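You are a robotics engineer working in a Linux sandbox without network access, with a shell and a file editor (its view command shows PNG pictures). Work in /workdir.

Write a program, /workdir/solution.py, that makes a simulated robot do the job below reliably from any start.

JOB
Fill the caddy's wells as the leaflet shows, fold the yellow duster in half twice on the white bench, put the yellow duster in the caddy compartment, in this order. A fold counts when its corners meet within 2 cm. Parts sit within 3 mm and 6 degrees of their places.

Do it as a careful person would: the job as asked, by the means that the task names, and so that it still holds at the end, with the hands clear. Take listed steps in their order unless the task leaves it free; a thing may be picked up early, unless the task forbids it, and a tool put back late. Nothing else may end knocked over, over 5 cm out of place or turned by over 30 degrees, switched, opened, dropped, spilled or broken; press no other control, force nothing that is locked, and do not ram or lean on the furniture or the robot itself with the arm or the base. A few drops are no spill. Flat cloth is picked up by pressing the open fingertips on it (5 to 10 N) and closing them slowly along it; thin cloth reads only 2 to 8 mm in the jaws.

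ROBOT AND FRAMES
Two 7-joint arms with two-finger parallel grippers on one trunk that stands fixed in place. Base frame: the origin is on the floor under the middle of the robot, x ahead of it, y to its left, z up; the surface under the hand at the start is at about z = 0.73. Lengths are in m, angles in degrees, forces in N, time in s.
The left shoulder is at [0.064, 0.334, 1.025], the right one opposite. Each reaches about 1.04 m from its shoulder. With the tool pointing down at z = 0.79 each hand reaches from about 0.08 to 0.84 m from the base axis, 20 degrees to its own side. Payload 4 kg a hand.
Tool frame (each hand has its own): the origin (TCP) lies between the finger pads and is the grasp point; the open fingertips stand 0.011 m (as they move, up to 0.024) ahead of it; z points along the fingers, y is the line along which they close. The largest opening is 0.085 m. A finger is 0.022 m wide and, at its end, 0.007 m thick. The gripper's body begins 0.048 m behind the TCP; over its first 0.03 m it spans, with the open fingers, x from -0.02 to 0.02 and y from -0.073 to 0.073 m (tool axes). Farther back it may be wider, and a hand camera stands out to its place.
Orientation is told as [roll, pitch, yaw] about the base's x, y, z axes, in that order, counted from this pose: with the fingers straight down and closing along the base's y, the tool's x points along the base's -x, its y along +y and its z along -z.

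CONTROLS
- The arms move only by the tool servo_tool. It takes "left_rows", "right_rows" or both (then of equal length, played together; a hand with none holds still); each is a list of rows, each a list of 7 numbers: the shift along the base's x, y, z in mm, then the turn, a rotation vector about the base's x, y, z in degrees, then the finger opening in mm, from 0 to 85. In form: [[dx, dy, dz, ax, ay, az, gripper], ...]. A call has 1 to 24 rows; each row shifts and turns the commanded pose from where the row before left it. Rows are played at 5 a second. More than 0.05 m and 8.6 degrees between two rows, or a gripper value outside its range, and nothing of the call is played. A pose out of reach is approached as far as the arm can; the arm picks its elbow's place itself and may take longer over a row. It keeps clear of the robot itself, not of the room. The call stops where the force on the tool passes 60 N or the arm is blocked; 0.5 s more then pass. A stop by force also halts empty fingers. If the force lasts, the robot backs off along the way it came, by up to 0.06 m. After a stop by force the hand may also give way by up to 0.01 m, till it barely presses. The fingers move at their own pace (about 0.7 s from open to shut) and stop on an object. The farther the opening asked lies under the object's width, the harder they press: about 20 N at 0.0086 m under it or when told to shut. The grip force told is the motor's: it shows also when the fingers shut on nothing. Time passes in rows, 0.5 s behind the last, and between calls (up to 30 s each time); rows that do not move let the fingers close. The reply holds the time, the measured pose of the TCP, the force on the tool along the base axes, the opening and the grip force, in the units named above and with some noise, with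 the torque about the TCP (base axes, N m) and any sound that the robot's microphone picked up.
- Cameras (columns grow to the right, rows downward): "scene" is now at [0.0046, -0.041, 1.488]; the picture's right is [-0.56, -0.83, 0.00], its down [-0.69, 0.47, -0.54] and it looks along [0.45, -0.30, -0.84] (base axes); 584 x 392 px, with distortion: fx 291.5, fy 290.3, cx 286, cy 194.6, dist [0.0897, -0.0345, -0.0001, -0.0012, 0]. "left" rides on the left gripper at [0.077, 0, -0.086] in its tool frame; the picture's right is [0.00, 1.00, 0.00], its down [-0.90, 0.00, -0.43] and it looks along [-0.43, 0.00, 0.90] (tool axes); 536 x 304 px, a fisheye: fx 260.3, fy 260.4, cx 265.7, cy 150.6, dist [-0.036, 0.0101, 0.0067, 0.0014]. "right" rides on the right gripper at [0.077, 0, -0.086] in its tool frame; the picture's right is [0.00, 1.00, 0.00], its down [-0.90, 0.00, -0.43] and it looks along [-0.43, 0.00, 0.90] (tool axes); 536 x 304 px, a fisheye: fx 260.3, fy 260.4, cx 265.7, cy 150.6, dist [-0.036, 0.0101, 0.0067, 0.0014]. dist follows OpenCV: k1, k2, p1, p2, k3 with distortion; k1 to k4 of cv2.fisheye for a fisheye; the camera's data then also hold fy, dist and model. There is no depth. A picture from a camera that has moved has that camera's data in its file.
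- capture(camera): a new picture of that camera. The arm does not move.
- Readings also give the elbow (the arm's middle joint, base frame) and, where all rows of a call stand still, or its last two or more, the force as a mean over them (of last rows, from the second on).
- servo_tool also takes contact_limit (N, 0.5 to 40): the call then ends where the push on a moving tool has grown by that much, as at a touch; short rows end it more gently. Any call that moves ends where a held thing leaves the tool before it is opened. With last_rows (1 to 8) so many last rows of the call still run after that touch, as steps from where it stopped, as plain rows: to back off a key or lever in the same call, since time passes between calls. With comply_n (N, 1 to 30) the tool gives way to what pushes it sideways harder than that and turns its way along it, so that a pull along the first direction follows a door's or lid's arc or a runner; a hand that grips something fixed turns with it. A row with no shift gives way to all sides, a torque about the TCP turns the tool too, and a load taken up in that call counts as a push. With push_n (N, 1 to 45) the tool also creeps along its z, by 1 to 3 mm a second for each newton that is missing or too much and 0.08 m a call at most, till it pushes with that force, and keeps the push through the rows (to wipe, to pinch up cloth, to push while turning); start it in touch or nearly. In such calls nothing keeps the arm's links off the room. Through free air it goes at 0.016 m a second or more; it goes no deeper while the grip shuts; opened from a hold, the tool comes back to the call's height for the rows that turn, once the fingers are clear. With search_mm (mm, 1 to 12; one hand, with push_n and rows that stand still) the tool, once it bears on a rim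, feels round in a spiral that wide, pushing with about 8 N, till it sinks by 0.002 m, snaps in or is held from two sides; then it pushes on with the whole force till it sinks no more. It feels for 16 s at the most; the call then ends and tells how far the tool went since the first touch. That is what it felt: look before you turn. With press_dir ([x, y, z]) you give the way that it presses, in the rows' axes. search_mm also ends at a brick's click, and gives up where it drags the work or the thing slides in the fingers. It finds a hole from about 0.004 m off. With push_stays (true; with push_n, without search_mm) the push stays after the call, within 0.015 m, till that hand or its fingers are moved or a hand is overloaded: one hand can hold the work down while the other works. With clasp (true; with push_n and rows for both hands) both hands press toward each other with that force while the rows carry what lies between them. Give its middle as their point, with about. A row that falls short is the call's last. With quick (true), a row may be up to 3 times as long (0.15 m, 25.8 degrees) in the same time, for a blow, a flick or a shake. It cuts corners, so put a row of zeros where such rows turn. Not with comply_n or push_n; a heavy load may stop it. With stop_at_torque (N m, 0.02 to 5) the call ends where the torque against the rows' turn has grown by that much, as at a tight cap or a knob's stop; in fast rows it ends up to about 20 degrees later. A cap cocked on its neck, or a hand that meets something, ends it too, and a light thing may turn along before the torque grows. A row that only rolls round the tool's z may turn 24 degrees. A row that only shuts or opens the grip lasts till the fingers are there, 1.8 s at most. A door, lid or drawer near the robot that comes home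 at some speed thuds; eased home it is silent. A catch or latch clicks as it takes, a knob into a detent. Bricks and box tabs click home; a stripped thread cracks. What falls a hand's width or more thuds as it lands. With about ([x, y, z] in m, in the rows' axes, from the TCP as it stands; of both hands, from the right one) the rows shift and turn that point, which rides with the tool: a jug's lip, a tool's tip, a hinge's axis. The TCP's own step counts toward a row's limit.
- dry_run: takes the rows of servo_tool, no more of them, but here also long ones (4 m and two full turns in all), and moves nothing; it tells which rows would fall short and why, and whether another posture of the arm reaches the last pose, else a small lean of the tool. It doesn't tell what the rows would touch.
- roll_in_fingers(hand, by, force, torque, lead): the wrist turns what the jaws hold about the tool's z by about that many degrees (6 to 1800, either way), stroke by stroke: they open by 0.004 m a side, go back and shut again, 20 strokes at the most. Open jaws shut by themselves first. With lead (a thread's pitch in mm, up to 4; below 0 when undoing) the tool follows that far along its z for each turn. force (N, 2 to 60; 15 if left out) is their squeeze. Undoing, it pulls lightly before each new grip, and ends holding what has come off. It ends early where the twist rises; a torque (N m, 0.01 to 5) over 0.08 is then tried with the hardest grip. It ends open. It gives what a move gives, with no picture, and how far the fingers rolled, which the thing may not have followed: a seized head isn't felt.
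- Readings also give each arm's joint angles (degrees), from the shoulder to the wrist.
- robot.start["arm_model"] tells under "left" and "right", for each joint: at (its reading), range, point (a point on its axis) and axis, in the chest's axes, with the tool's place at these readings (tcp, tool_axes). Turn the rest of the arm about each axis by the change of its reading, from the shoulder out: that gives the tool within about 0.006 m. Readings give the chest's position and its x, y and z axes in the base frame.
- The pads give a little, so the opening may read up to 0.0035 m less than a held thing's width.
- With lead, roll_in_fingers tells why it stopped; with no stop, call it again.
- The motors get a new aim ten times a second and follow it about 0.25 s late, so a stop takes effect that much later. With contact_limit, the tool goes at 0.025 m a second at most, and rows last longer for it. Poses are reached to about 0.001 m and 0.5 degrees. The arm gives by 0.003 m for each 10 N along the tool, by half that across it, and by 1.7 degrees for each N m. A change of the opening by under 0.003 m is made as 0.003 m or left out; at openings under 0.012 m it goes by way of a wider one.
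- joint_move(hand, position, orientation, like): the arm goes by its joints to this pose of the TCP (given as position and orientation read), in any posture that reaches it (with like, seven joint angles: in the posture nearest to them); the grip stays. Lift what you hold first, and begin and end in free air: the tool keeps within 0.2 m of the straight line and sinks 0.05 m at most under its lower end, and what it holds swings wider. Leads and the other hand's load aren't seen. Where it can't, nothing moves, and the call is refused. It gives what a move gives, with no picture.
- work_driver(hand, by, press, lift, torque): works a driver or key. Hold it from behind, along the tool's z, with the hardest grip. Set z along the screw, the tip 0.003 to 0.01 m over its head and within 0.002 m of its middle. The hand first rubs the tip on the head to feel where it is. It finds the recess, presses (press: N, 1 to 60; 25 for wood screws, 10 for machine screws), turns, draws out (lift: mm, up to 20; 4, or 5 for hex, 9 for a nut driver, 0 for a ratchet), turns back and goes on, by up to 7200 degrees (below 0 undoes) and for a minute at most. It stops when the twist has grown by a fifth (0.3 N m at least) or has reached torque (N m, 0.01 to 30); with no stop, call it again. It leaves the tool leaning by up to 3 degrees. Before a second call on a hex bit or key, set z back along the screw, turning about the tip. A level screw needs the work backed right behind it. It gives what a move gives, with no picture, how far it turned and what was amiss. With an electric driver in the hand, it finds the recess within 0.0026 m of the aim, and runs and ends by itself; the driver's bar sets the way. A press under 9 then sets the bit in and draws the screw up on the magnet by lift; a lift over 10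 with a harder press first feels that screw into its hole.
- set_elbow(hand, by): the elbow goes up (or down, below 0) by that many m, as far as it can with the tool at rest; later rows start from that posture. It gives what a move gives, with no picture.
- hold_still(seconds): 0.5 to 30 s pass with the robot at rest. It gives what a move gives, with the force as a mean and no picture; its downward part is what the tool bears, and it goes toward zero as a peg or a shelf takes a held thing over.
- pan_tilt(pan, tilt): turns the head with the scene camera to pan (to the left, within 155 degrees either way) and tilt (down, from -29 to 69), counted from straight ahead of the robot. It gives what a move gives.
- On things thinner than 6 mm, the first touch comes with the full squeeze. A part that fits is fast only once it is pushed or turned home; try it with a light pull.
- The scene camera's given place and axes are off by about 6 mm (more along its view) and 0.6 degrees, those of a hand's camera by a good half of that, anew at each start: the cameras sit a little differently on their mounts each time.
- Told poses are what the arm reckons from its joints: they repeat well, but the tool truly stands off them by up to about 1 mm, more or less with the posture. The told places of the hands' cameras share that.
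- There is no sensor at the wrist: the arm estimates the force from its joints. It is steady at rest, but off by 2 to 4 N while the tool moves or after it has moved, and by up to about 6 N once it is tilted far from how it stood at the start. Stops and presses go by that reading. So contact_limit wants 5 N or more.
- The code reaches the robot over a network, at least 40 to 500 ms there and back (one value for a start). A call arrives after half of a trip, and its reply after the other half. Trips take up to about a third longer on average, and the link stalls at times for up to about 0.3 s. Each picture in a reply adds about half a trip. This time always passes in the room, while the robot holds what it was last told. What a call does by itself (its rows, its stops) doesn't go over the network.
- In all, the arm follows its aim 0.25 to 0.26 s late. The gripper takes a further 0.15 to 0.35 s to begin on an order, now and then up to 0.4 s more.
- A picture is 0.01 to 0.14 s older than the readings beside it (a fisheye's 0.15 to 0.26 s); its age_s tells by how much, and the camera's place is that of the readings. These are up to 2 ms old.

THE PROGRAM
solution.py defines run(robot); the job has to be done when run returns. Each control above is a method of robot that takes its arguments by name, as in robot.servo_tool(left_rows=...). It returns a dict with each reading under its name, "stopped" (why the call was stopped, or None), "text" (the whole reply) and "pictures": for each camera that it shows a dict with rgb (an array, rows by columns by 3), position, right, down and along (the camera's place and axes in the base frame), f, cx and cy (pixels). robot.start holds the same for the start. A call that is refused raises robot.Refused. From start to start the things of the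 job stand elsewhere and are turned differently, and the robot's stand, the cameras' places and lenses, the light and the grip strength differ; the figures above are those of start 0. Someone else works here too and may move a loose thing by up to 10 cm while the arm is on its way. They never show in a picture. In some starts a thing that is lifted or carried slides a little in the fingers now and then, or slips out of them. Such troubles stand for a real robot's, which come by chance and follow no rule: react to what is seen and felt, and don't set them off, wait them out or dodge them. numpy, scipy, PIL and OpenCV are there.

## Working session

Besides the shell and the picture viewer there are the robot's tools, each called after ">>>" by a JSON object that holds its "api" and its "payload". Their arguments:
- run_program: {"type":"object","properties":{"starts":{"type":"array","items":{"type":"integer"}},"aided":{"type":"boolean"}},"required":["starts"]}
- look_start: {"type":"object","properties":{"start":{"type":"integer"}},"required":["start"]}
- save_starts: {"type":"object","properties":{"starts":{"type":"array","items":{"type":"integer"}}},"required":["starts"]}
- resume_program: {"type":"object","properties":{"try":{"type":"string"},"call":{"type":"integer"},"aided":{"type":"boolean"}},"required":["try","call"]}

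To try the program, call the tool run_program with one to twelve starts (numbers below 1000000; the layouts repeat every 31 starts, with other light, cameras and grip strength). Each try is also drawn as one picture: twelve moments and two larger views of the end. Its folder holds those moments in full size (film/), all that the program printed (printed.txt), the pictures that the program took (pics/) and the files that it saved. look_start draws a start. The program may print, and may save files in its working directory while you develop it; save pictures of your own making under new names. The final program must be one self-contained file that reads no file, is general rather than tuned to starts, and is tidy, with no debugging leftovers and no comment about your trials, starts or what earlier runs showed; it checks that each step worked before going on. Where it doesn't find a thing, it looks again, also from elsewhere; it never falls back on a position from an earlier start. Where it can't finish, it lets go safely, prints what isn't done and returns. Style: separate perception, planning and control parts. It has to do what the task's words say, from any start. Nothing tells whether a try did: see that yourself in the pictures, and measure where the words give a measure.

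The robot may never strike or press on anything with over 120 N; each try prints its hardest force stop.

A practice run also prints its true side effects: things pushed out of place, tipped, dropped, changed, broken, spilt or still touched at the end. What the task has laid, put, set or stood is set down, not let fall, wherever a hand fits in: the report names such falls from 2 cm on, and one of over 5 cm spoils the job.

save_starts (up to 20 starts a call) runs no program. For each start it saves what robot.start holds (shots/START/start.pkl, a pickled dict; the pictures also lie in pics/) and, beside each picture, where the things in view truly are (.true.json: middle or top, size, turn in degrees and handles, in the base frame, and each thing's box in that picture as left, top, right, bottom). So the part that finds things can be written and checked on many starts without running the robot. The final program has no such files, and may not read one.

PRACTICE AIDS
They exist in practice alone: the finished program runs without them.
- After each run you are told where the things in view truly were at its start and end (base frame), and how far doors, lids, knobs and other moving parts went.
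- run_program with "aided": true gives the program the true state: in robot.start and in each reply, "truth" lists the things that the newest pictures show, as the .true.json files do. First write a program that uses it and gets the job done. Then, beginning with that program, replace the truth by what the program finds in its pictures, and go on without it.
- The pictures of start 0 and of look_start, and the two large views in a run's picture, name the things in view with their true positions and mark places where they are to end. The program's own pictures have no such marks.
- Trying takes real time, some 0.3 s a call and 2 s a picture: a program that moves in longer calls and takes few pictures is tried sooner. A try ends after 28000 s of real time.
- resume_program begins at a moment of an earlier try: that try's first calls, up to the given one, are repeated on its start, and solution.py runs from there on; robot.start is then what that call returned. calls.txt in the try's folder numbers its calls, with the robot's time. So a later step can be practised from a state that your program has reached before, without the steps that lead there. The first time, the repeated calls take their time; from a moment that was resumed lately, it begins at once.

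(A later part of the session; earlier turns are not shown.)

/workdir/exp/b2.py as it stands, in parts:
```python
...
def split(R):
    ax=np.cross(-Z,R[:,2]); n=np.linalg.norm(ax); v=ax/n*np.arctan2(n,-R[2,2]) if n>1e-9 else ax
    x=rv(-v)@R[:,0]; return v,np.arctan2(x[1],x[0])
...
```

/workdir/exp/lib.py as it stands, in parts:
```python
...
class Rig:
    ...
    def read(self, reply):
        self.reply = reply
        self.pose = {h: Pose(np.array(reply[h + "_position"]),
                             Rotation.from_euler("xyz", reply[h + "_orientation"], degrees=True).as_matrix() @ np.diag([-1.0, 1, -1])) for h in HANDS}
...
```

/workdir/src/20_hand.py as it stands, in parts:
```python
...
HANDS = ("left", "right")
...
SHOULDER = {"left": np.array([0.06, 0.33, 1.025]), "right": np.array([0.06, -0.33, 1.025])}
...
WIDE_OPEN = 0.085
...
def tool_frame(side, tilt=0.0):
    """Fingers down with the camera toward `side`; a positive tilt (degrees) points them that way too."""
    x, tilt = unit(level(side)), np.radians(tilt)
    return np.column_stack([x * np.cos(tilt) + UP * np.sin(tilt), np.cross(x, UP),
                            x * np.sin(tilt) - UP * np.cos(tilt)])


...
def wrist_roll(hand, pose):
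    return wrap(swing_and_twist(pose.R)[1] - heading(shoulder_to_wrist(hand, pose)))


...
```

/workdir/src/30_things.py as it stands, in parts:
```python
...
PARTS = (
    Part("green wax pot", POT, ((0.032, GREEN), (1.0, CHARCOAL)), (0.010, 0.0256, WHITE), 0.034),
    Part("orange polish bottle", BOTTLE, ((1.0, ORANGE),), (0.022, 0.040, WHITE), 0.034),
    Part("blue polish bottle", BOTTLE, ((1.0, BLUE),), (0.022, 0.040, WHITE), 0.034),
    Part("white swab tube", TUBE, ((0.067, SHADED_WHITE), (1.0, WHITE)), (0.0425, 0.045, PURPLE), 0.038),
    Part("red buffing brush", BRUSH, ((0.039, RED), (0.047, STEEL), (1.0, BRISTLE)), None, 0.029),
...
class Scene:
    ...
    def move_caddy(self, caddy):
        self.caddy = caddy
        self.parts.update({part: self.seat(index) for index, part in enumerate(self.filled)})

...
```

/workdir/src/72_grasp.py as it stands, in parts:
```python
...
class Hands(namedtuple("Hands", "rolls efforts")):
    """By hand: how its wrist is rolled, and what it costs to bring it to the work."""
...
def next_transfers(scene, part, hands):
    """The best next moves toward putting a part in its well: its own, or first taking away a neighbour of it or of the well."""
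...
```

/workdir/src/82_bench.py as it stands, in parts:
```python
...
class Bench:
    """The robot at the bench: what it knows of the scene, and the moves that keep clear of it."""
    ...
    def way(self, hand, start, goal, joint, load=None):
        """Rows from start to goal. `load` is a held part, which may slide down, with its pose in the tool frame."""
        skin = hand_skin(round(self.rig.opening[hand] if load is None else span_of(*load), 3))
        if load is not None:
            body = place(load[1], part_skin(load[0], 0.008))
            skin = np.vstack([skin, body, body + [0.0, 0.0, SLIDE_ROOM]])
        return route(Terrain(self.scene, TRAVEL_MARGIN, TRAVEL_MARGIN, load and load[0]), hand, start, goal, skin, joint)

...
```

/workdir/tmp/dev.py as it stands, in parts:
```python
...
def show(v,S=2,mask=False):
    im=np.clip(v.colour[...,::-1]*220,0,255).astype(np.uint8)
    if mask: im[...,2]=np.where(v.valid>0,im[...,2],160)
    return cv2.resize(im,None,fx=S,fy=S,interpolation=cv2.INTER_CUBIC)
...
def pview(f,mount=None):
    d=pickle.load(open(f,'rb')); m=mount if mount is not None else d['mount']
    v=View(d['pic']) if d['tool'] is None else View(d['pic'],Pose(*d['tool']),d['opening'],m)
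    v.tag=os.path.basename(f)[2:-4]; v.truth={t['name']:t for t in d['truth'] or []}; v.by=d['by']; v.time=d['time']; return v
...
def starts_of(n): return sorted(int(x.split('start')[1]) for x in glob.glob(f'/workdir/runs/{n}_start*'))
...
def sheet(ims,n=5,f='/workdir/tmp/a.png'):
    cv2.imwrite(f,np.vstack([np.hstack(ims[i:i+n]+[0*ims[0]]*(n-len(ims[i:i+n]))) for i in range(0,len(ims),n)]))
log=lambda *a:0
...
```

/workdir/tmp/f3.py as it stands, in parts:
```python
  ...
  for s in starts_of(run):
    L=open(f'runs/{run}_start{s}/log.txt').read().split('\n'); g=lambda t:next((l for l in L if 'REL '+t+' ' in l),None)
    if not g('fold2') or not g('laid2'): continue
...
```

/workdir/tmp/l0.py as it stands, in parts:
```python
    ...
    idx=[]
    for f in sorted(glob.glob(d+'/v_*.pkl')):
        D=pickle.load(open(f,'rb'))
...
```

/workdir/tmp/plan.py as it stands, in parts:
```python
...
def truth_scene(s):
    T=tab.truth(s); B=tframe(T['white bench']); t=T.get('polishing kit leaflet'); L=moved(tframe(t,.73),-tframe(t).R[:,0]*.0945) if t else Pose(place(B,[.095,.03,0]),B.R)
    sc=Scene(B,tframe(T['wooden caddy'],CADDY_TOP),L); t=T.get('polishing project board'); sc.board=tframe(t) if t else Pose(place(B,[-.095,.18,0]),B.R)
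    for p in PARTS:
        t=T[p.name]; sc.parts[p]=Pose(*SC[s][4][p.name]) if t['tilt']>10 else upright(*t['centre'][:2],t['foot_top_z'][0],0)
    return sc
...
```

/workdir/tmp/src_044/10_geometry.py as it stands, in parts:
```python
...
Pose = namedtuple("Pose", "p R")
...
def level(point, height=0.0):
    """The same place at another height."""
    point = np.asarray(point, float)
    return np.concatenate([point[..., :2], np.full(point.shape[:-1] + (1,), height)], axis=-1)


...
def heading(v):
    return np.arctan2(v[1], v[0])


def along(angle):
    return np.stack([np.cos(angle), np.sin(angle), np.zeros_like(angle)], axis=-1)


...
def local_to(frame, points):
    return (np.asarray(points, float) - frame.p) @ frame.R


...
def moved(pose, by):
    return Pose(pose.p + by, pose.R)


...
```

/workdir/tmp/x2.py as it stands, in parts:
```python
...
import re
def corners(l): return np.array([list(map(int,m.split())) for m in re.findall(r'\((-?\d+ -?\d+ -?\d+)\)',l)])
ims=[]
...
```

```bash
cd /workdir && cat src/72_grasp.py; ls runs/050_start626/ | tail -22 | tr '\n' ' '
```

```text
# --------------------------------------------------------------------------------------
# Planning: taking a part and setting it down
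# --------------------------------------------------------------------------------------

FINGER_PLAY = 0.006
RELEASE_PLAY = 0.004
BARE_FOOT = 0.0245
HEADINGS = np.radians(np.arange(0, 360, 10))
MARGIN_COSTS = ((0.010, 0.0), (0.007, 0.6), (0.004, 2.5), (0.002, 8.0))
TIGHT = 3.0
GRIP_PLACES = ((0.0, 0.0), (8.0, -0.14), (8.0, 0.14), (8.0, -0.25))
Transfer = namedtuple("Transfer", "cost part to_well hand pick put")


class Hands(namedtuple("Hands", "rolls efforts")):
    """By hand: how its wrist is rolled, and what it costs to bring it to the work."""

    def cost(self, hand, pose):
        return self.efforts[hand] + 0.15 * abs(wrist_roll(hand, pose) - self.rolls[hand])


def by_ends(hold):
    return abs(hold.R[1, 2]) > 0.7


def span_of(part, hold):
    """How wide a held part is between the pads."""
    return height_of(part) if by_ends(hold) else 2 * radius_of(part)


def opening_for(span, play):
    return round(min(span + 2 * play, WIDE_OPEN), 4)


def reach_down(span, R):
    """How far the fingertips reach under the TCP when they hold something this wide."""
    return fingertip(span - 0.004) * abs(R[2, 2]) + FINGER_HALF_WIDTH * abs(R[2, 0]) + span / 2 * abs(R[2, 1])


def over_ground(scene, point, R, span):
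    """The tool aimed at a point of a lying part, as deep as the ground allows."""
    height = max(scene.ground(point) + 0.0025, point[2] - 0.02) + reach_down(span, R)
    return Pose(point + R[:, 2] * (height - point[2]) / R[2, 2], R)


def picks(scene, part, pose, higher=0.0):
    """Tool poses that hold the part as it stands or lies, in groups that hold it the same way.

    `higher` moves the grip from its usual place toward the part's top.
    """
    span = 2 * radius_of(part)
    if is_lying(pose):
        waist = place(pose, UP * (part.waist + higher))
        for sign, tilt in itertools.product((1, -1), range(-60, 61, 10)):
            yield [over_ground(scene, waist, tool_frame(sign * pose.R[:, 2], tilt), span)]
        return
    standing = pose if pose.R[2, 2] > 0 else flipped(part, pose)
    for tilt in (0, 6, -6, 12, -12, 20, -20, 30, -30, 45, -45):
        middle = UP * (BARE_FOOT + higher + reach_down(span, tool_frame(along(0.0), tilt)))
        tools = [compose(standing, Pose(middle, tool_frame(along(angle), tilt))) for angle in HEADINGS]
        yield [tool for tool in tools if abs(tool.R[2, 1]) < 0.2]


def end_picks(scene, part, pose):
    """Tool poses that hold a lying part by its two ends, for where it lies too close along something."""
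    axis = pose.R[:, 2]
    if abs(axis[2]) < 0.4:
        for y, tilt, aside in itertools.product((axis, -axis), np.radians(range(-45, 46, 15)), (0.0, 0.004, -0.004)):
            x = turn(axis * tilt) @ unit(np.cross(UP, y))
            R = np.column_stack([x, y, np.cross(x, y)])
            yield [over_ground(scene, middle_of(part, pose) + aside * x, R, height_of(part))]


def hold_of(tool, pose):
    """The part's pose in the tool frame once the pads have centred it."""
    hold = compose(inverse(tool), pose)
    if by_ends(hold):
        return hold
    axis = unit(hold.R[:, 2] * [1, 0, 1])
    return Pose(hold.p * [1, 0, 1], np.column_stack([np.cross([0, 1, 0], axis), [0, 1, 0], axis]))


def hold_tilt(hold):
    """By how many degrees the tool is tilted when the held part is upright."""
    return 90.0 if by_ends(hold) else np.degrees(np.arctan2(hold.R[0, 2], -hold.R[2, 2]))


def tool_for(hold, pose, angle):
    """The tool pose that stands a held part on this pose, with the camera toward `angle`."""
    return compose(Pose(pose.p, turn(UP * (angle + np.pi))), inverse(hold))


class Clearance:
    """What it costs to come down on a pose with the fingers round a part."""

    def __init__(self, scene, part):
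        self.scene, self.part = scene, part
        self.terrains = [(Terrain(scene, margin, 0.001, part), cost) for margin, cost in MARGIN_COSTS]

    def cost(self, hand, pose, hold, play):
        if not (can_take(hand, pose) and in_reach(hand, moved(pose, UP * 0.05))):
            return np.inf
        skin = hand_skin(opening_for(span_of(self.part, hold), play))
        cramped = 120 * max(CLEAR_OF_CHEST - place(pose, -UP * WRIST_BACK)[0], 0.0)
        return cramped + next((cost for terrain, cost in self.terrains if terrain.lift(pose, skin) <= 0), np.inf)


def into_well(clearance):
    """Ends of a transfer with the part in the next well, best where the neighbours don't hide the well."""
    scene = clearance.scene
    filled_side = scene.caddy.R[:, 1] * bool(scene.filled)

    def puts(hold):
        if abs(hold_tilt(hold)) < 21:
            for angle in HEADINGS:
                yield (1.5 * max(along(angle) @ filled_side, 0) + 0.06 * max(hold_tilt(hold), 0),
                       tool_for(hold, scene.next_seat(), angle))

    return puts


def into_compartment(clearance):
    """Ends of a transfer with the part on a free spot of the compartment.

    It is stood upright if the hold allows that, else laid so that it can be stood up next. The middle is
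    kept for parts that lie.
    """
    scene, part = clearance.scene, clearance.part
    others = [pose.p for other, pose in scene.parts.items() if other is not part and other not in scene.filled]
    spots = [(-0.025, 0.0), (-0.025, 0.04), (-0.025, -0.04)] if is_lying(scene.parts[part]) else [
        (-0.083, 0.083), (-0.083, -0.083), (-0.083, 0.0), (-0.02, 0.083), (-0.02, -0.083)]
    spots = [level(place(scene.caddy, [*spot, 0.0]), CADDY_FLOOR) for spot in spots]
    spots = [spot for spot in spots if all(length(spot - other) > 0.07 for other in others)][:3]

    @functools.lru_cache(maxsize=None)
    def standing_up(spot, degrees):
        laid = lying_pose(part, spots[spot], np.radians(degrees), CADDY_FLOOR)
        holds = [(pick, hold_of(pick, laid)) for pick, in picks(scene, part, laid)]
        return min([6.0] + [clearance.cost(hand, pick, hold, FINGER_PLAY) for pick, hold in holds
                            if abs(hold_tilt(hold)) < 51 for hand in HANDS])

    def puts(hold):
        tilt = hold_tilt(hold)
        for (number, spot), angle in itertools.product(enumerate(spots), HEADINGS[::2]):
            if abs(tilt) < 61:
                yield 4.0 + 0.0008 * tilt ** 2, tool_for(hold, upright(*spot, 0.0), angle)
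            elif abs(abs(tilt) - 90) < 46:
                R = tool_frame(along(angle), tilt - np.sign(tilt) * 90)
                yield (11.0 + standing_up(number, round(np.degrees(heading(R @ hold.R[:, 2])))),
                       Pose(spot + UP * radius_of(part) - R @ middle_of(part, hold), R))

    return puts


def best_put(clearance, target, hand, hold, roll):
    """The cost and the tool pose of the best of a target's ends for a held part, from this roll of the wrist."""
    ends = [(extra + clearance.cost(hand, tool, hold, RELEASE_PLAY) + 0.15 * abs(wrist_roll(hand, tool) - roll), tool)
            for extra, tool in target(hold)]
    return min(ends, key=lambda option: option[0], default=(np.inf, None))


def transfers(clearance, groups, to_well, hands):
    """Ways to move a part into the next well, or else the compartment, one for each hand and group of picks."""
    part, found = clearance.part, []
    target = into_well(clearance) if to_well else into_compartment(clearance)
    for group, hand in itertools.product(groups, HANDS):
        hold = hold_of(group[0], clearance.scene.parts[part])
        cost, pick = min(((clearance.cost(hand, tool, hold, FINGER_PLAY) + hands.cost(hand, tool), tool) for tool in group),
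                         key=lambda option: option[0])
        if np.isfinite(cost):
            extra, put = best_put(clearance, target, hand, hold, wrist_roll(hand, pick))
            found.append(Transfer(cost + extra + 0.04 * lean_of(pick), part, to_well, hand, pick, put))
    return [transfer for transfer in found if np.isfinite(transfer.cost)]


def twists(scene, part, by, hands):
    """Ways to turn a part in its well by an angle, or by as much of it as its neighbours and the wrist allow."""
    clearance, seat, step, found = Clearance(scene, part), scene.parts[part], HEADINGS[1], []
    shoulder = max(height for radius, height in part.profile if radius == radius_of(part))
    for group, hand in itertools.product(picks(scene, part, seat, shoulder - 0.014 - BARE_FOOT), HANDS):
        hold = hold_of(group[0], seat)
        costs = np.array([clearance.cost(hand, tool, hold, FINGER_PLAY) for tool in group])
        for first, pick in enumerate(group):
            worst = np.maximum.accumulate(costs[(first + np.arange(int(abs(by) / step) + 2) * int(np.sign(by))) % len(group)])
            steps = np.sum(worst < TIGHT) - 1
            if steps > 0 and lean_of(pick) < 21:
                angle = np.clip(by, -steps * step, steps * step)
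                cost = worst[steps] + 3.0 * (angle != by) + 3.0 * abs(by - angle) + 0.2 * lean_of(pick) + hands.cost(hand, pick)
                found.append(Transfer(cost, part, True, hand, pick, Pose(pick.p, turn(UP * angle) @ pick.R)))
    return sorted(found, key=lambda transfer: transfer.cost)


def dearer(options, extra):
    return [transfer._replace(cost=transfer.cost + extra) for transfer in options if np.isfinite(extra)]


def cheapest(options):
    return min((transfer.cost for transfer in options), default=np.inf)


def own_transfers(scene, part, hands):
    """Ways to take a part to the next well or by way of the compartment, with unusual grips only where it needs them."""
    clearance, pose, seat = Clearance(scene, part), scene.parts[part], scene.next_seat()
    later = min(best_put(clearance, into_well(clearance), hand, hold_of(group[0], seat), hands.rolls[hand])[0]
                for group in picks(scene, part, seat) for hand in HANDS)
    grips = [(extra, picks(scene, part, pose, share * height_of(part))) for extra, share in GRIP_PLACES]
    for extra, groups in grips + [(8.0, end_picks(scene, part, pose))]:
        groups = list(groups)
        options = transfers(clearance, groups, True, hands) + dearer(transfers(clearance, groups, False, hands), later)
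        if options:
            return dearer(options, extra)
    return []


def next_transfers(scene, part, hands):
    """The best next moves toward putting a part in its well: its own, or first taking away a neighbour of it or of the well."""
    options, ends = own_transfers(scene, part, hands), np.array([scene.parts[part].p, scene.next_seat().p])
    for other, pose in scene.parts.items():
        if cheapest(options) > TIGHT and other not in (part, *scene.filled) and length(ends - pose.p).min() < 0.15:
            cleared = copy.copy(scene)
            cleared.parts = {**scene.parts, other: moved(pose, -UP)}
            options += dearer(transfers(Clearance(scene, other), picks(scene, other, pose), False, hands),
                              min(cheapest(own_transfers(cleared, part, hands)), 40.0 + length(ends - pose.p).min()))
    return sorted(options, key=lambda transfer: transfer.cost)
v_334_left.pkl v_342_left.pkl v_350_left.pkl v_354_left.pkl v_359_left.pkl v_372_left.pkl v_377_left.pkl v_389_left.pkl v_394_left.pkl v_397_left.pkl v_400_left.pkl v_403_left.pkl v_406_left.pkl v_409_left.pkl v_412_left.pkl v_415_left.pkl v_418_left.pkl v_421_left.pkl v_424_left.pkl v_427_left.pkl v_430_left.pkl v_433_left.pkl 
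```

```bash
cd /workdir && cat > tmp/x3.py <<'E'
from plan import *
def last(d,n,S=1):
    out=[]
    for f in sorted(glob.glob(d+'/v_*.pkl'))[-n:]:
        v=pview(f); im=show(v,S)[:304*S,:536*S].copy(); cv2.putText(im,'%s %s %.0f'%(d[-3:],v.tag,v.time),(5,15),0,.5,(0,0,255)); out.append(im)
    return out
ims=last('runs/050_start629',3)+last('runs/050_start612',11)[:9]
sheet(ims,3)
E
python3 tmp/x3.py
```

```text
(no output)
```

View /workdir/tmp/a.png

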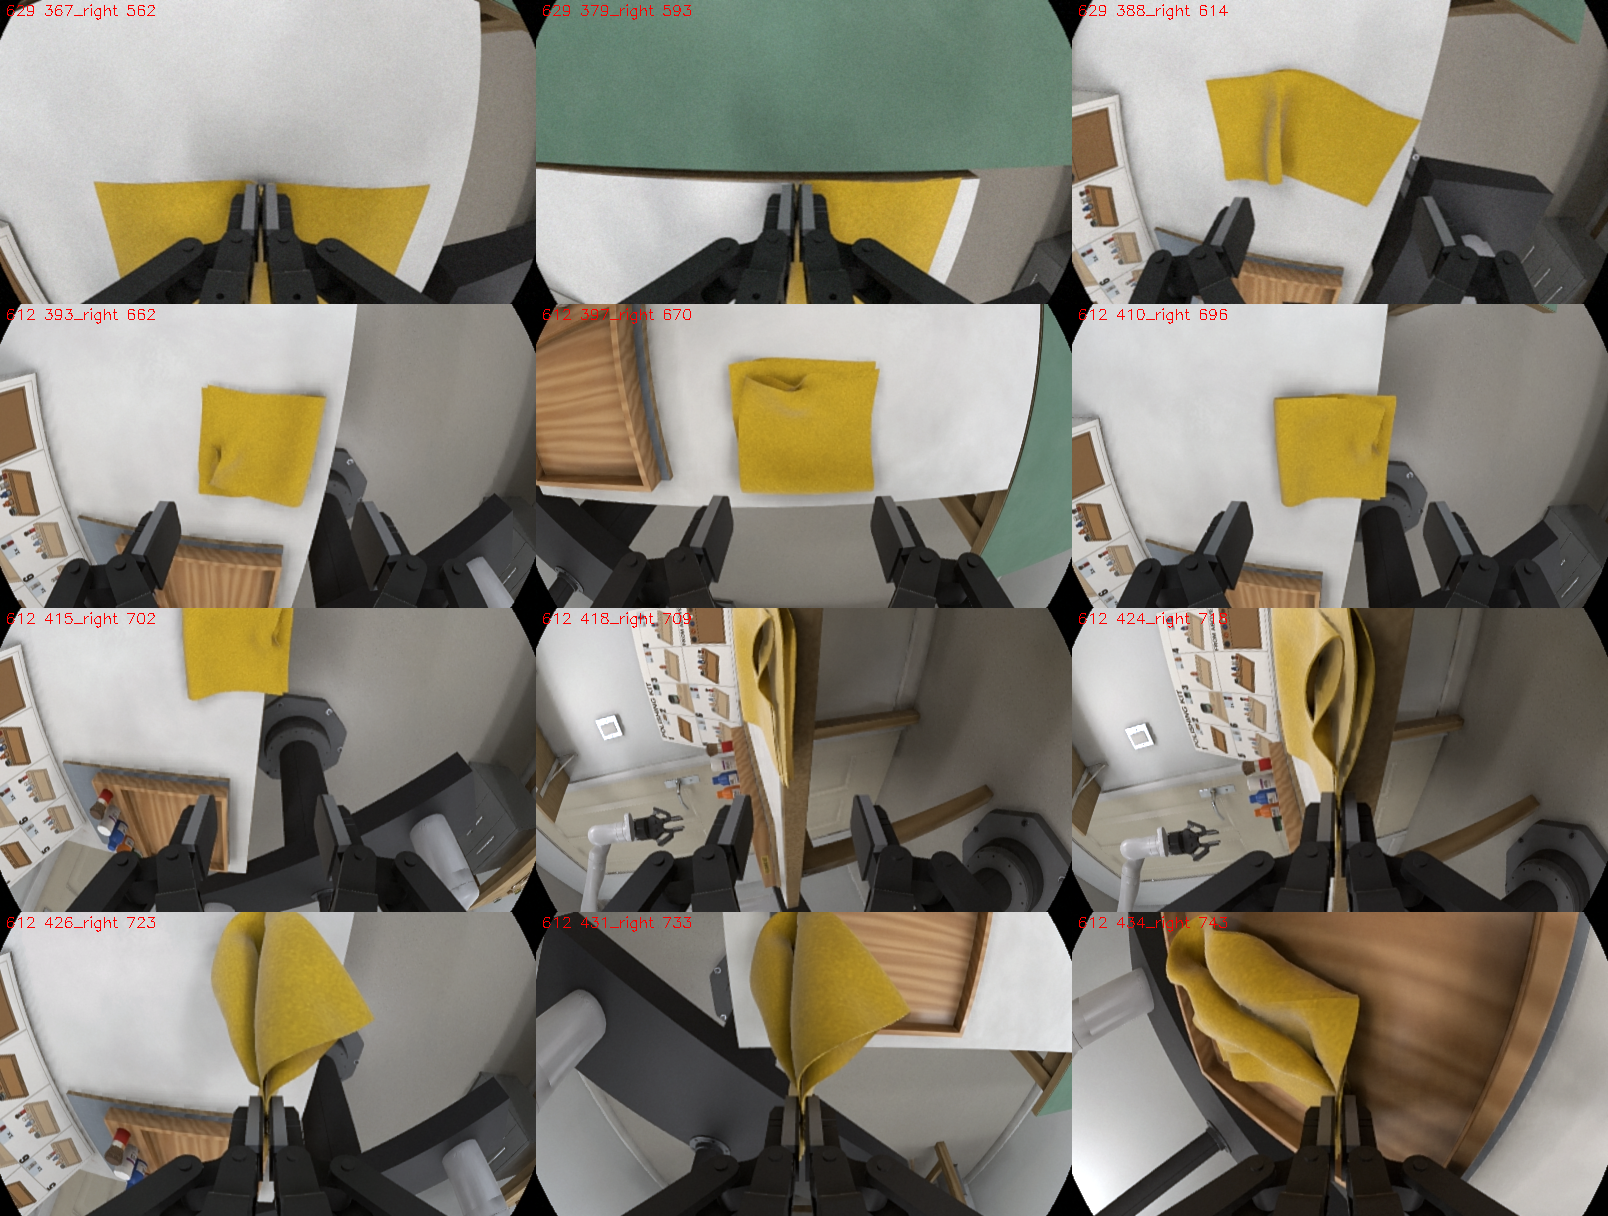

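```bash
cd /workdir && cat src/70_route.py; sed -n 1,32p src/75_cloth.py; grep -E "SURVEY|MOVE|CALIB" runs/050_start626/log.txt
```

```text
# --------------------------------------------------------------------------------------
# Planning: free space and routes
# --------------------------------------------------------------------------------------

ROW_SHIFT, ROW_TURN = 0.04, np.radians(8)
TRAVEL_MARGIN, SLIDE_ROOM = 0.012, 0.014
PARKED = np.radians(70)


class Terrain:
    """How high everything on and around the bench stands, with a margin beside and over each thing."""

    def __init__(self, scene, margin, headroom, without=None):
        self.grid = Grid(scene.bench, (-0.5, 0.35), (-0.5, 0.5), 0.002)
        self.margin = margin
        self.height = scene.ground(self.grid.points, margin) + headroom
        x, y, _ = np.moveaxis(local_to(scene.leaflet, self.grid.points), -1, 0)
        slope = BENCH_TOP + (x + margin + 0.004) / np.tan(LEAFLET_LEAN)
        self._raise(y < LEAFLET_WIDTH / 2 + 2 * margin + 0.004, np.minimum(slope, BENCH_TOP + LEAFLET_HEIGHT))
        self._raise(self.grid.local[..., 0] > BENCH_DEPTH / 2 - 0.02 - margin, 3.0)
        for part, pose in scene.parts.items():
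            if part is not without:
                self._add_part(part, pose)
        if scene.missing():
            self._raise(True, CADDY_FLOOR + max(map(height_of, PARTS)) + headroom)

    def _raise(self, where, height):
        self.height = np.maximum(self.height, np.where(where, height, 0.0))

    def _add_part(self, part, pose):
        points = place(pose, part_skin(part, 0.0015))
        tops = np.zeros(self.grid.shape, np.float32)
        np.maximum.at(tops, self.grid.cells(points), points[:, 2] + self.margin)
        size = 2 * max(round(self.margin / self.grid.cell), 1) + 1
        self._raise(True, cv2.dilate(tops, cv2.getStructuringElement(cv2.MORPH_ELLIPSE, (size, size))))

    def lift(self, pose, skin):
        """How far these points of a tool at this pose must rise to be clear; below 0 if they are."""
        points = place(pose, skin)
        return float(np.max(self.height[self.grid.cells(points)] - points[:, 2]))


def turning(hand, start, goal, joint):
    """The tool's axes from share 0 to share 1 of a move, the way round that spares the last joint."""
    (swing, twist), (end_swing, _) = swing_and_twist(start.R), swing_and_twist(goal.R)
    roll = joint + wrap(wrist_roll(hand, start) - joint)
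    bearing = wrap(heading(shoulder_to_wrist(hand, goal)) - heading(shoulder_to_wrist(hand, start)))
    by = wrist_roll(hand, goal) - roll + bearing
    if abs(wrap(by)) < 0.4:
        by = wrap(by)
    return (lambda share: turn(swing + (end_swing - swing) * share) @ tool_frame(along(twist + by * share)),
            np.hypot(length(end_swing - swing), by))


def rows_between(a, b, step=ROW_SHIFT):
    return int(max(length(b.p - a.p) / step, length(turn_vector(b.R @ a.R.T)) / ROW_TURN) / 1.04) + 1


def poses_between(a, b, count):
    """Evenly from after a up to b."""
    by = turn_vector(b.R @ a.R.T)
    return [Pose(a.p + (b.p - a.p) * share, turn(by * share) @ a.R) for share in np.arange(1, count + 1) / count]


def in_rows(poses, step=ROW_SHIFT):
    """The way through these nearby poses, after the first, cut into rows."""
    return [row for a, b in zip(poses, poses[1:]) for row in poses_between(a, b, rows_between(a, b, step))]


def playable(starts, tracks):
    """Lists of (pose, opening) by hand, made equally long, with every step that is too long for a row cut up."""
    rows, lasts = {hand: [] for hand in tracks}, dict(starts)
    for k in range(max(map(len, tracks.values()))):
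        goals = {hand: track[min(k, len(track) - 1)] for hand, track in tracks.items()}
        count = max(rows_between(lasts[hand], pose) for hand, (pose, _) in goals.items())
        for hand, (pose, opening) in goals.items():
            rows[hand] += [(row, opening) for row in poses_between(lasts[hand], pose, count)]
            lasts[hand] = pose
    return rows


def route(terrain, hand, start, goal, skin, joint):
    """Up, across and down from start to goal, as low and as directly as the terrain allows."""
    axes, angle = turning(hand, start, goal, joint)
    inward = -terrain.grid.frame.R[:, 0]
    aside = np.cross(UP, unit(level(goal.p - start.p) + 1e-6))
    middle = (start.p + goal.p) / 2
    options = []
    for via in [middle, middle + 0.07 * aside, middle - 0.07 * aside, middle + 0.2 * inward,
                start.p + 0.12 * inward, goal.p + 0.12 * inward, start.p + 0.25 * inward, goal.p + 0.25 * inward]:
        marks = np.cumsum([0.0, length(via - start.p) + 1e-6, length(goal.p - via) + 1e-6])
        count = int(max(marks[2] / ROW_SHIFT, angle / ROW_TURN)) + 1
        shares = np.linspace(0, 1, 2 * count + 1)
        points = np.column_stack([np.interp(shares * marks[2], marks, xs) for xs in zip(start.p, via, goal.p)])
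        poses = [leaned_into_reach(hand, point, axes(share)) for point, share in zip(points, shares)]
        lifts = ndimage.maximum_filter1d([max(terrain.lift(pose, skin), 0.0) for pose in poses], 5)
        options.append((0.01 * count + 0.2 * marks[2] + 4 * lifts.max(), lifts[::2], poses[::2]))
        if lifts.max() <= max(lifts[0], lifts[-1]) < 0.1:
            break
    _, lifts, poses = min(options, key=lambda option: option[0])
    if lifts.max() > 0.35:
        return None
    across = [leaned_into_reach(hand, pose.p + UP * lift, pose.R) for pose, lift in zip(poses, lifts)]
    rise = [start] + [moved(start, UP * lifts[0])] * (2 if lifts[0] > 0.002 else 0)
    fall = [moved(goal, UP * lifts[-1])] * (2 if lifts[-1] > 0.002 else 0) + [goal]
    return in_rows(rise + across[1:-1] + fall)


def stand_by(hand, bench, bearing):
    """A pose near the shoulder, as nearly at this bearing from it as keeps it well away from the wall behind the bench."""
    for angle in bearing - SIDE[hand] * np.radians(np.arange(0, 100, 10)):
        point = level(SHOULDER[hand] + 0.33 * along(angle), 1.0)
        if local_to(bench, point)[0] < 0.06:
            break
    return Pose(point, tool_frame(along(angle - SIDE[hand] * 1.4)))
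# --------------------------------------------------------------------------------------
# Planning: handling the duster
# --------------------------------------------------------------------------------------

# Two fingertips on the cloth or the bench, `width` apart along `across`, with the anchor between them.
Pinch = namedtuple("Pinch", "anchor across R width")
RIDGE_INSET, RIDGE_WIDTH, RIDGE_TILT = 0.016, 0.036, 9
DRAG_WIDTH = 0.07
LOWEST_FINGER = BENCH_TOP + 0.004
SWING_PIVOT, SWING = np.array([-0.0625, 0.151, 0.0]), np.radians(101)

# Jaws that take the duster by its faces where it stands out over the bench's edge. It leaves them at `point` toward
# `forward`, dipping by `dip` degrees. The camera is to the left (`side` 1) or the right (-1), and the wrist
# `askew` degrees to the right.
Grip = namedtuple("Grip", "point forward dip side askew")
GRIP_DIP, GRIP_GAP, GRIP_ASKEW, SAFE_BEND = 18, 0.004, (0, 12, 22), 6
FACES_WIDTH, FACES_TOUCH = 0.05, UP * fingertip(0.0)
RIDGE_END = -0.175
OVERHANG = {HALVED: 0.022, QUARTERED: 0.018}
MAX_PULL = 0.08
ASIDE = 0.03


def pinch_pose(pinch, opening=None, lift=0.0):
    """The tool's pose while the fingers are this far apart."""
    edge = -FINGER_HALF_WIDTH * np.sign(pinch.R[2, 0]) * (abs(pinch.R[2, 0]) > 0.03)
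    touch = [edge, 0.0, fingertip(pinch.width if opening is None else opening)]
    return Pose(pinch.anchor + UP * lift - pinch.R @ touch, pinch.R)


def tilt_of(pinch):
    return np.degrees(np.arcsin(pinch.R[2, 0]))
  36.3 CALIBRATED left 0.99
  56.9 SURVEY ['g', 'o', 'b', 'w', 'r'] [0.9, 1.5, 1.0, 1.6, 2.2] [ 0.2069 -0.8747 -0.1847 -1.3068 -1.7972 -3.4165]
  56.9 MOVE green wax pot True left 0.0 0 [  85.   20.   72.  122.  -24.   53. -119.]
 145.5 MOVE blue polish bottle False left 15.3 0 [ 22.  43. -22.  92.  20.  49. 109.]
 183.2 MOVE orange polish bottle False left 11.2 0 [ 34.  14.  -1. 116.   0.  50.   5.]
 249.4 CALIBRATED right 0.99
 249.4 MOVE orange polish bottle False right 10.1 50 [  73.   46.   52.   88.  -38.   65. -104.]
 290.1 MOVE orange polish bottle True right 0.1 0 [ 74.  33.  32.  90. -19.  63. -77.]
 392.6 MOVE blue polish bottle True right 0.3 -6 [ 24.  43. -31.  91.  26.  53. 136.]
 495.1 MOVE white swab tube True left 1.1 0 [-21.   7. -20. 108.   3.  65.  77.]
```

```bash
cd /workdir && cat > tmp/p1.py <<'E'
from plan import *
s=6; sc=truth_scene(s); sc.filled=list(PARTS[:4]); sc.move_caddy(sc.caddy); part=PARTS[4]
print(local_to(sc.bench,sc.parts[part].p),local_to(sc.leaflet,sc.parts[part].p))
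B=Bench.__new__(Bench); B.scene=sc
class R: opening={h:WIDE_OPEN for h in HANDS}
B.rig=R
start=Pose(np.array([0.61,0.385,1.003]),tool_frame(along(heading(np.array([0.61,0.385,0])-level(SHOULDER['left']))+np.radians(-146)))); print(np.degrees(wrist_roll('left',start)))
rng=np.random.default_rng(0); b0,l0,p0=sc.bench,sc.leaflet,sc.parts[part]
for k in range(6):
    sc.bench=Pose(b0.p+level(rng.normal(0,.003,3))*(k>0),b0.R); sc.leaflet=Pose(l0.p+level(rng.normal(0,.003,3))*(k>0),l0.R); sc.parts[part]=moved(p0,level(rng.normal(0,.001,3))*(k>0))
    T=next_transfers(sc,part,Hands({h:wrist_roll(h,start) for h in HANDS},{'left':0,'right':1}))
    print([(t.hand[0],round(t.cost,1),round(np.degrees(np.arcsin(t.pick.R[2,0]))),round(np.degrees(heading(sc.bench.R.T@t.pick.R[:,0]))),B.way(t.hand,start,t.pick,wrist_roll(t.hand,start)) is not None,B.way(t.hand,t.pick,t.put,wrist_roll(t.hand,t.pick)) is not None) for t in T[:8]],len(T))
E
python3 tmp/p1.py; cat src/20_hand.py
```

```text
[0.2072 0.3189 0.    ] [0.1122 0.2892 0.    ]
-146.0
[('l', np.float64(1.8), -12, 115, False, False), ('l', np.float64(2.1), -20, 115, False, False), ('l', np.float64(2.2), -6, 115, False, False), ('l', np.float64(4.3), 6, 65, False, False), ('l', np.float64(5.5), -12, 115, False, False), ('l', np.float64(5.8), -6, 115, False, False), ('l', np.float64(6.0), -20, 115, False, False), ('l', np.float64(6.8), -30, 165, True, True)] 15
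[('l', np.float64(1.9), -12, 125, False, False), ('l', np.float64(2.1), -20, 115, False, False), ('l', np.float64(5.5), -12, 125, False, False), ('l', np.float64(6.0), -20, 115, False, False), ('l', np.float64(6.9), -30, 115, False, False), ('l', np.float64(7.9), 45, -75, False, False), ('l', np.float64(8.4), -45, 165, True, True), ('l', np.float64(9.1), 30, -45, False, False)] 13
[('l', np.float64(1.6), -20, 165, True, True), ('l', np.float64(1.8), -12, 115, False, False), ('l', np.float64(2.0), 0, 115, False, False), ('l', np.float64(2.1), -6, 105, False, False), ('l', np.float64(2.4), 6, 75, False, False), ('l', np.float64(5.5), -12, 115, False, False), ('l', np.float64(5.5), 0, 115, False, False), ('l', np.float64(5.7), 6, 75, False, False)] 15
[('l', np.float64(1.9), -12, 125, False, False), ('l', np.float64(2.1), -20, 115, False, False), ('l', np.float64(5.5), -12, 125, False, False), ('l', np.float64(6.0), -20, 115, False, False), ('l', np.float64(6.9), -30, 115, False, False), ('l', np.float64(7.9), 45, -75, False, False), ('l', np.float64(8.1), 0, -155, True, True), ('l', np.float64(8.4), -45, 165, True, True)] 15
[('l', np.float64(1.3), -12, 165, True, True), ('l', np.float64(1.6), -20, 165, True, True), ('l', np.float64(2.7), 0, 175, True, True), ('l', np.float64(2.9), -6, 175, True, True), ('l', np.float64(5.4), -12, 165, True, True), ('l', np.float64(5.9), -20, 165, True, True), ('l', np.float64(6.2), -30, 165, True, True), ('l', np.float64(6.6), 0, 175, True, True)] 17
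[('l', np.float64(1.6), -6, 115, False, False), ('l', np.float64(1.7), 0, 65, False, False), ('l', np.float64(1.8), -12, 115, False, False), ('l', np.float64(2.0), -20, 105, False, False), ('l', np.float64(4.3), 6, 65, False, False), ('l', np.float64(5.2), -6, 115, False, False), ('l', np.float64(5.4), 0, 65, False, False), ('l', np.float64(5.5), -12, 115, False, False)] 15
# --------------------------------------------------------------------------------------
# The robot's shape and reach
# --------------------------------------------------------------------------------------

HANDS = ("left", "right")
OTHER = {"left": "right", "right": "left"}
SIDE = {"left": 1, "right": -1}
SHOULDER = {"left": np.array([0.06, 0.33, 1.025]), "right": np.array([0.06, -0.33, 1.025])}
ROBOT_PLATE, ROBOT_PLATE_TOP = ((-0.1, 0.17), (-0.465, 0.465)), 0.74
UPPER_ARM, FOREARM, WRIST_BACK = 0.421, 0.314, 0.31
STRETCH = (0.28, 0.703)
CLEAR_OF_CHEST = 0.2
ROLL_LIMIT = np.radians(158)
WIDE_OPEN = 0.085
FINGER_HALF_WIDTH = 0.011


def fingertip(opening):
    """How far the fingertips stand ahead of the TCP."""
    return np.sqrt(0.0575 ** 2 - (opening / 2 - 0.0057) ** 2) - 0.033


def hand_links(opening):
    """The hand as four-sided prisms in the tool frame, each as two faces of four corners."""
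    y, z = opening / 2, fingertip(opening)
    swing = np.arcsin((y - 0.0057) / 0.0575)
    ky, kz = 0.0306 + 0.0317 * np.sin(swing + 1.0), -0.0835 + 0.0317 * np.cos(swing + 1.0)
    finger = [
        (0.011, [(y, z), (y + 0.007, z), (y + 0.007, z - 0.04), (y, z - 0.04)]),
        (0.008, [(y, z - 0.006), (y + 0.012, z - 0.006), (y + 0.017, z - 0.04), (y, z - 0.04)]),
        (0.014, [(y + 0.002, z - 0.038), (y + 0.029, z - 0.043), (y + 0.029, z - 0.058), (y + 0.002, z - 0.058)]),
        (0.014, [(y + 0.020, z - 0.055), (y + 0.031, z - 0.046), (ky + 0.008, kz + 0.003), (ky - 0.006, kz - 0.006)]),
        (0.020, [(y + 0.001, z - 0.039), (y + 0.014, z - 0.042), (0.024, -0.080), (0.005, -0.074)]),
    ]
    links = [[[(x, side * v, w) for v, w in section] for x in (-half, half)]
             for half, section in finger for side in (-1, 1)]
    blocks = [((-0.038, 0.038), 0.043, -0.066), ((0.03, 0.105), 0.027, -0.06)]
    links += [[rectangle(xs, (-half, half), w) for w in (front, -0.13)] for xs, half, front in blocks]
    return np.array(links)


@functools.lru_cache(maxsize=None)
def hand_skin(opening):
    """Points on the hand and the wrist, close enough together that no part fits between them."""
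    points = [circle(UP * z, 0.048, 18)[0] for z in np.arange(-0.07, -0.37, -0.03)]
    for one, other in hand_links(opening):
        for k in range(4):
            for a, b in ((one[k], one[k - 1]), (other[k], other[k - 1]), (one[k], other[k]), (one[k], other[k - 1])):
                points.append(np.linspace(a, b, int(length(b - a) / 0.011) + 2))
    return np.unique(np.concatenate(points).round(4), axis=0)


def tool_frame(side, tilt=0.0):
    """Fingers down with the camera toward `side`; a positive tilt (degrees) points them that way too."""
    x, tilt = unit(level(side)), np.radians(tilt)
    return np.column_stack([x * np.cos(tilt) + UP * np.sin(tilt), np.cross(x, UP),
                            x * np.sin(tilt) - UP * np.cos(tilt)])


def swing_and_twist(R):
    """The turn that leans the tool out of the vertical, and the heading of its camera."""
    axis = np.cross(-UP, R[:, 2])
    swing = unit(axis) * np.arctan2(length(axis), -R[2, 2])
    return swing, heading(turn(-swing) @ R[:, 0])


def lean_of(pose):
    """By how many degrees the fingers lean out of the vertical."""
    return np.degrees(length(swing_and_twist(pose.R)[0]))


def shoulder_to_wrist(hand, pose):
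    return pose.p - WRIST_BACK * pose.R[:, 2] - SHOULDER[hand]


def wrist_roll(hand, pose):
    return wrap(swing_and_twist(pose.R)[1] - heading(shoulder_to_wrist(hand, pose)))


def wrist_bend(hand, pose):
    """The least that the wrist is bent, in degrees, wherever the elbow is. Where this passes 0, the wrist may flip over."""
    arm = shoulder_to_wrist(hand, pose)
    forearm = (arm @ arm + FOREARM ** 2 - UPPER_ARM ** 2) / (2 * length(arm) * FOREARM)
    return np.degrees(np.arccos(pose.R[:, 2] @ unit(arm)) - np.arccos(np.clip(forearm, -1, 1)))


def in_reach(hand, pose):
    return STRETCH[0] <= length(shoulder_to_wrist(hand, pose)) <= STRETCH[1]


def can_take(hand, pose):
    return in_reach(hand, pose) and abs(wrist_roll(hand, pose)) < ROLL_LIMIT


def leaned_into_reach(hand, point, R, local=(0.0, 0.0, 0.0)):
    """The pose that puts a point of the tool on `point`, leaning from R no more than the reach asks."""
    pose = Pose(point - R @ local, R)
    arm = shoulder_to_wrist(hand, pose)
    axis = unit(np.cross(R[:, 2], arm)) * (1 if length(arm) > STRETCH[1] else -1)
    for lean in np.radians(np.arange(0.5, 60, 0.5)):
        if in_reach(hand, pose):
            break
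        leaned = turn(axis * lean) @ R
        pose = Pose(point - leaned @ local, leaned)
    return pose
```

```bash
cd /workdir && cat > tmp/c1.py <<'E'
from plan import *
import re
def corners(l): return np.array([list(map(int,m.split())) for m in re.findall(r'\((-?\d+ -?\d+ -?\d+)\)',l)])
for run in sys.argv[1:]:
  for s in starts_of(run):
    try: L=open(f'runs/{run}_start{s}/log.txt').read().split('\n')
    except: continue
    g=lambda t:next((l for l in L if 'REL '+t+' ' in l),None)
    if not g('swung') or not g('fold1'): continue
    f=corners(g('fold1')); S=[re.sub(r'[\s.]+',' ',l.split('SIZE')[1]) for l in L if 'SIZE' in l]
    cl=[l.split()[2][:3] for l in L if 'CLAMP ' in l]; lo=[l for l in L if 'REL low' in l]
    print(run,s,s%31,'y',f[:,1].min(),'x',sorted(f[:,0]),'top',g('fold1').split('top')[1],'>',g('swung').split('top')[1],*S,cl,sorted(corners(lo[-1])[:,0].tolist()) if len(lo)>1 else '',g('end') and g('end').split('max')[1].split()[0])
E
python3 tmp/c1.py 042 043 044 046 048 049 050 | sed 's/np.int64//g; s/[()]//g' | cut -c1-220
```

```text
044 372 0 y -332 x [-285, -283, -279, -273] top  19 gap 10 >  11 gap 11  [-3 3 -4 -3 ]  [ 0 -3 -3 6 ]  [-9 -8 8 2 ] ['2.1', '2.7'] [-320, -317, -316, -313] 9
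044 375 3 y -278 x [-284, -284, -280, -277] top  20 gap 7 >  12 gap 8  [ 1 0 -4 2 ]  [ 1 -1 -8 9 ]  [-3 -6 6 2 ] ['1.9', '3.2'] [-318, -317, -315, -312] 11
044 380 8 y -295 x [-287, -286, -281, -278] top  18 gap 9 >  12 gap 11  [-1 2 -1 8 ]  [ 2 -2 -2 10 ]  [-10 -7 7 2 ] ['2.1', '3.5'] [-321, -318, -313, -311] 13
044 382 10 y -286 x [-284, -282, -280, -274] top  20 gap 7 >  13 gap 9  [-2 3 2 1 ]  [ 1 -3 1 10 ]  [-6 -7 9 1 ] ['2.0', '3.1'] [-321, -317, -312, -310] 17
044 384 12 y -331 x [-284, -284, -278, -274] top  20 gap 10 >  11 gap 11  [-1 4 -5 4 ]  [-1 1 -5 5 ]  [-9 -5 8 -2 ] ['1.9', '3.0'] [-317, -316, -313, -313] 10
044 386 14 y -278 x [-284, -283, -279, -278] top  19 gap 6 >  12 gap 7  [-2 3 -7 -1 ]  [ 3 -0 8 13 ]  [ 0 -12 9 5 ] ['2.2', '2.9'] [-324, -322, -313, -307] 22
044 389 17 y -335 x [-285, -285, -279, -276] top  20 gap 9 >  14 gap 10  [-3 3 -4 -1 ]  [ 0 -2 -4 8 ]  [-6 -9 7 2 ] ['2.0', '2.9'] [-319, -316, -315, -313] 12
044 395 23 y -280 x [-285, -284, -279, -278] top  20 gap 7 >  13 gap 7  [-1 3 0 8 ]  [-3 5 -6 9 ]  [-2 -3 6 -6 ] ['1.9', '3.0'] [-322, -319, -318, -315] 13
044 396 24 y -288 x [-285, -285, -281, -276] top  17 gap 8 >  11 gap 10  [0 4 2 1 ]  [ 2 -1 1 10 ]  [-14 13 1 -2 ] ['2.0', '3.2'] [-320, -315, -312, -311] 18
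044 397 25 y -330 x [-284, -284, -280, -267] top  19 gap 17 >  11 gap 17  [-1 2 2 9 ]  [-2 -1 -5 5 ]  [-10 -3 7 -0 ] ['1.9', '3.1'] [-319, -318, -316, -313] 12
044 402 30 y -363 x [-285, -284, -280, -272] top  20 gap 12 >  12 gap 12  [-1 1 -3 1 ]  [-3 -3 -6 4 ]  [-0 -1 7 1 ] ['2.1', '3.3'] [-320, -318, -316, -315] 8
048 612 23 y -279 x [-286, -283, -279, -278] top  17 gap 7 >  11 gap 7  [-15 5 -9 -9 ]  [-6 4 2 11 ]  [ 6 -17 9 -6 ] ['2.1', '3.2'] [-325, -317, -316, -315] 19
048 613 24 y -298 x [-285, -285, -280, -277] top  17 gap 8 >  11 gap 10  [-3 6 -3 -0 ]  [ 0 1 -6 5 ]  [-9 8 5 -5 ] ['2.3', '3.3'] [-321, -319, -317, -315] 9
048 614 25 y -331 x [-286, -285, -279, -275] top  20 gap 11 >  11 gap 11  [-0 3 -1 2 ]  [ 2 -6 -10 17 ]  [-10 -6 8 4 ] ['2.0', '3.2'] [-319, -315, -314, -310] 10
048 615 26 y -278 x [-285, -284, -280, -275] top  19 gap 10 >  13 gap 11  [-0 2 0 8 ]  [ 3 -0 -7 6 ]  [-10 -3 5 4 ] ['2.0', '3.2'] [-320, -316, -316, -313] 9
048 616 27 y -363 x [-284, -284, -278, -270] top  20 gap 14 >  13 gap 14  [-1 3 1 9 ]  [-2 -0 -5 5 ]  [-6 -5 5 4 ] ['1.9', '3.2'] [-319, -319, -316, -314] 12
049 603 14 y -277 x [-286, -284, -279, -277] top  21 gap 9 >  13 gap 9  [-2 3 -0 6 ]  [-0 5 -6 8 ]  [-5 -2 5 -0 ] ['2.1', '3.2'] [-320, -318, -317, -314] 11
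049 612 23 y -278 x [-287, -285, -280, -278] top  19 gap 8 >  11 gap 9  [-2 3 -7 -4 ]  [-5 4 4 10 ]  [ 6 -15 8 -5 ] ['2.1', '3.2'] [-326, -316, -316, -315] 21
049 617 28 y -277 x [-287, -284, -280, -277] top  18 gap 9 >  14 gap 10  [-0 1 2 1 ]  [-1 -2 -5 7 ]  [-10 6 4 -7 ] ['2.1', '3.2'] [-318, -318, -317, -315] 10
049 618 29 y -298 x [-285, -285, -281, -277] top  19 gap 8 >  11 gap 10  [-3 3 -7 -2 ]  [ 3 -2 -3 9 ]  [-8 -8 6 5 ] ['2.0', '3.1'] [-321, -318, -316, -315] 11
049 619 30 y -363 x [-285, -284, -281, -273] top  21 gap 11 >  12 gap 11  [-2 2 -4 -1 ]  [-2 -1 -6 5 ]  [-8 -6 6 2 ] ['2.0', '3.2'] [-319, -318, -316, -314] 10
049 620 0 y -333 x [-286, -285, -279, -275] top  19 gap 11 >  13 gap 11  [-0 3 -2 3 ]  [ 0 -2 -6 4 ]  [-10 -5 6 5 ] ['2.0', '3.3'] [-320, -319, -318, -315] 9
049 621 1 y -342 x [-285, -283, -279, -278] top  21 gap 7 >  14 gap 7  [-2 2 -4 1 ]  [-1 -3 -7 8 ]  [-9 -6 5 2 ] ['1.9', '3.1'] [-319, -319, -316, -315] 9
049 622 2 y -279 x [-285, -284, -278, -278] top  20 gap 8 >  13 gap 8  [-0 4 1 8 ]  [ 1 1 -6 4 ]  [-13 1 5 3 ] ['1.9', '3.1'] [-319, -318, -316, -315] 12
049 623 3 y -278 x [-285, -284, -280, -277] top  20 gap 8 >  11 gap 10  [-2 -3 -1 -0 ]  [ 1 -2 -5 6 ]  [-16 -2 5 4 ] ['2.0', '3.1'] [-316, -315, -311, -308] 11
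049 624 4 y -307 x [-287, -285, -280, -277] top  18 gap 9 >  12 gap 10  [-0 3 3 1 ]  [ 1 -2 -7 6 ]  [-9 -4 6 3 ] ['2.0', '3.2'] [-320, -317, -317, -313] 11
050 612 23 y -276 x [-284, -284, -279, -276] top  19 gap 8 >  14 gap 9  [-5 4 -8 -5 ]  [ 2 5 -1 11 ]  [-33 -11 11 35 ] ['2.1', '2.8'] [-320, -318, -313, -307] 149
050 625 5 y -363 x [-287, -280, -279, -264] top  21 gap 15 >  22 gap 12  [-3 -7 3 -1 ]  [ 3 11 -3 8 ]  [-9 11 0 -9 ] ['1.9', '3.3'] [-319, -317, -316, -313] 17
050 627 7 y -277 x [-283, -283, -278, -276] top  18 gap 7 >  12 gap 9  [-2 1 2 1 ]  [-1 -1 -6 8 ]  [-7 -6 7 0 ] ['2.1', '3.3'] [-320, -317, -315, -312] 12
050 628 8 y -288 x [-286, -281, -278, -268] top  19 gap 10 >  11 gap 11  [-1 3 3 2 ]  [ 1 -0 -3 10 ]  [-16 -3 6 3 ] ['1.9', '3.6'] [-323, -320, -320, -316] 11
050 629 9 y -365 x [-283, -282, -275, -267] top  21 gap 14 >  35 gap 15  [ -9 4 -64 3 ] []  None
050 630 10 y -287 x [-286, -285, -280, -279] top  19 gap 6 >  11 gap 7  [-1 3 -4 5 ]  [ 2 1 -8 8 ]  [-9 0 6 4 ] ['1.9', '3.2'] [-320, -318, -316, -314] 10
050 643 23 y -279 x [-285, -284, -278, -276] top  20 gap 9 >  13 gap 10  [-1 3 -1 8 ]  [-1 1 -5 7 ]  [-4 -2 6 -4 ] ['2.1', '2.7'] [-321, -317, -316, -314] 12
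050 644 24 y -277 x [-285, -285, -280, -277] top  18 gap 8 >  11 gap 9  [-1 3 -4 0 ]  [ 0 1 -3 12 ]  [-11 11 -2 -5 ] ['1.9', '3.1'] [-320, -316, -316, -312] 12
050 646 26 y -278 x [-285, -284, -279, -275] top  19 gap 10 >  13 gap 10  [-1 3 0 9 ]  [-2 4 -6 10 ]  [-4 1 5 -5 ] ['2.1', '2.8'] [-322, -318, -317, -314] 12
050 647 27 y -362 x [-286, -285, -281, -274] top  21 gap 10 >  12 gap 11  [-0 4 1 5 ]  [ 0 1 -6 6 ]  [-7 -3 6 1 ] ['2.0', '3.3'] [-318, -316, -315, -313] 10
050 652 1 y -344 x [-284, -283, -281, -278] top  22 gap 6 >  10 gap 8  [-0 3 -2 2 ]  [ -1 -1 -14 17 ]  [-13 -4 6 3 ] ['1.9', '3.2'] [-321, -318, -318, -315] 9
```

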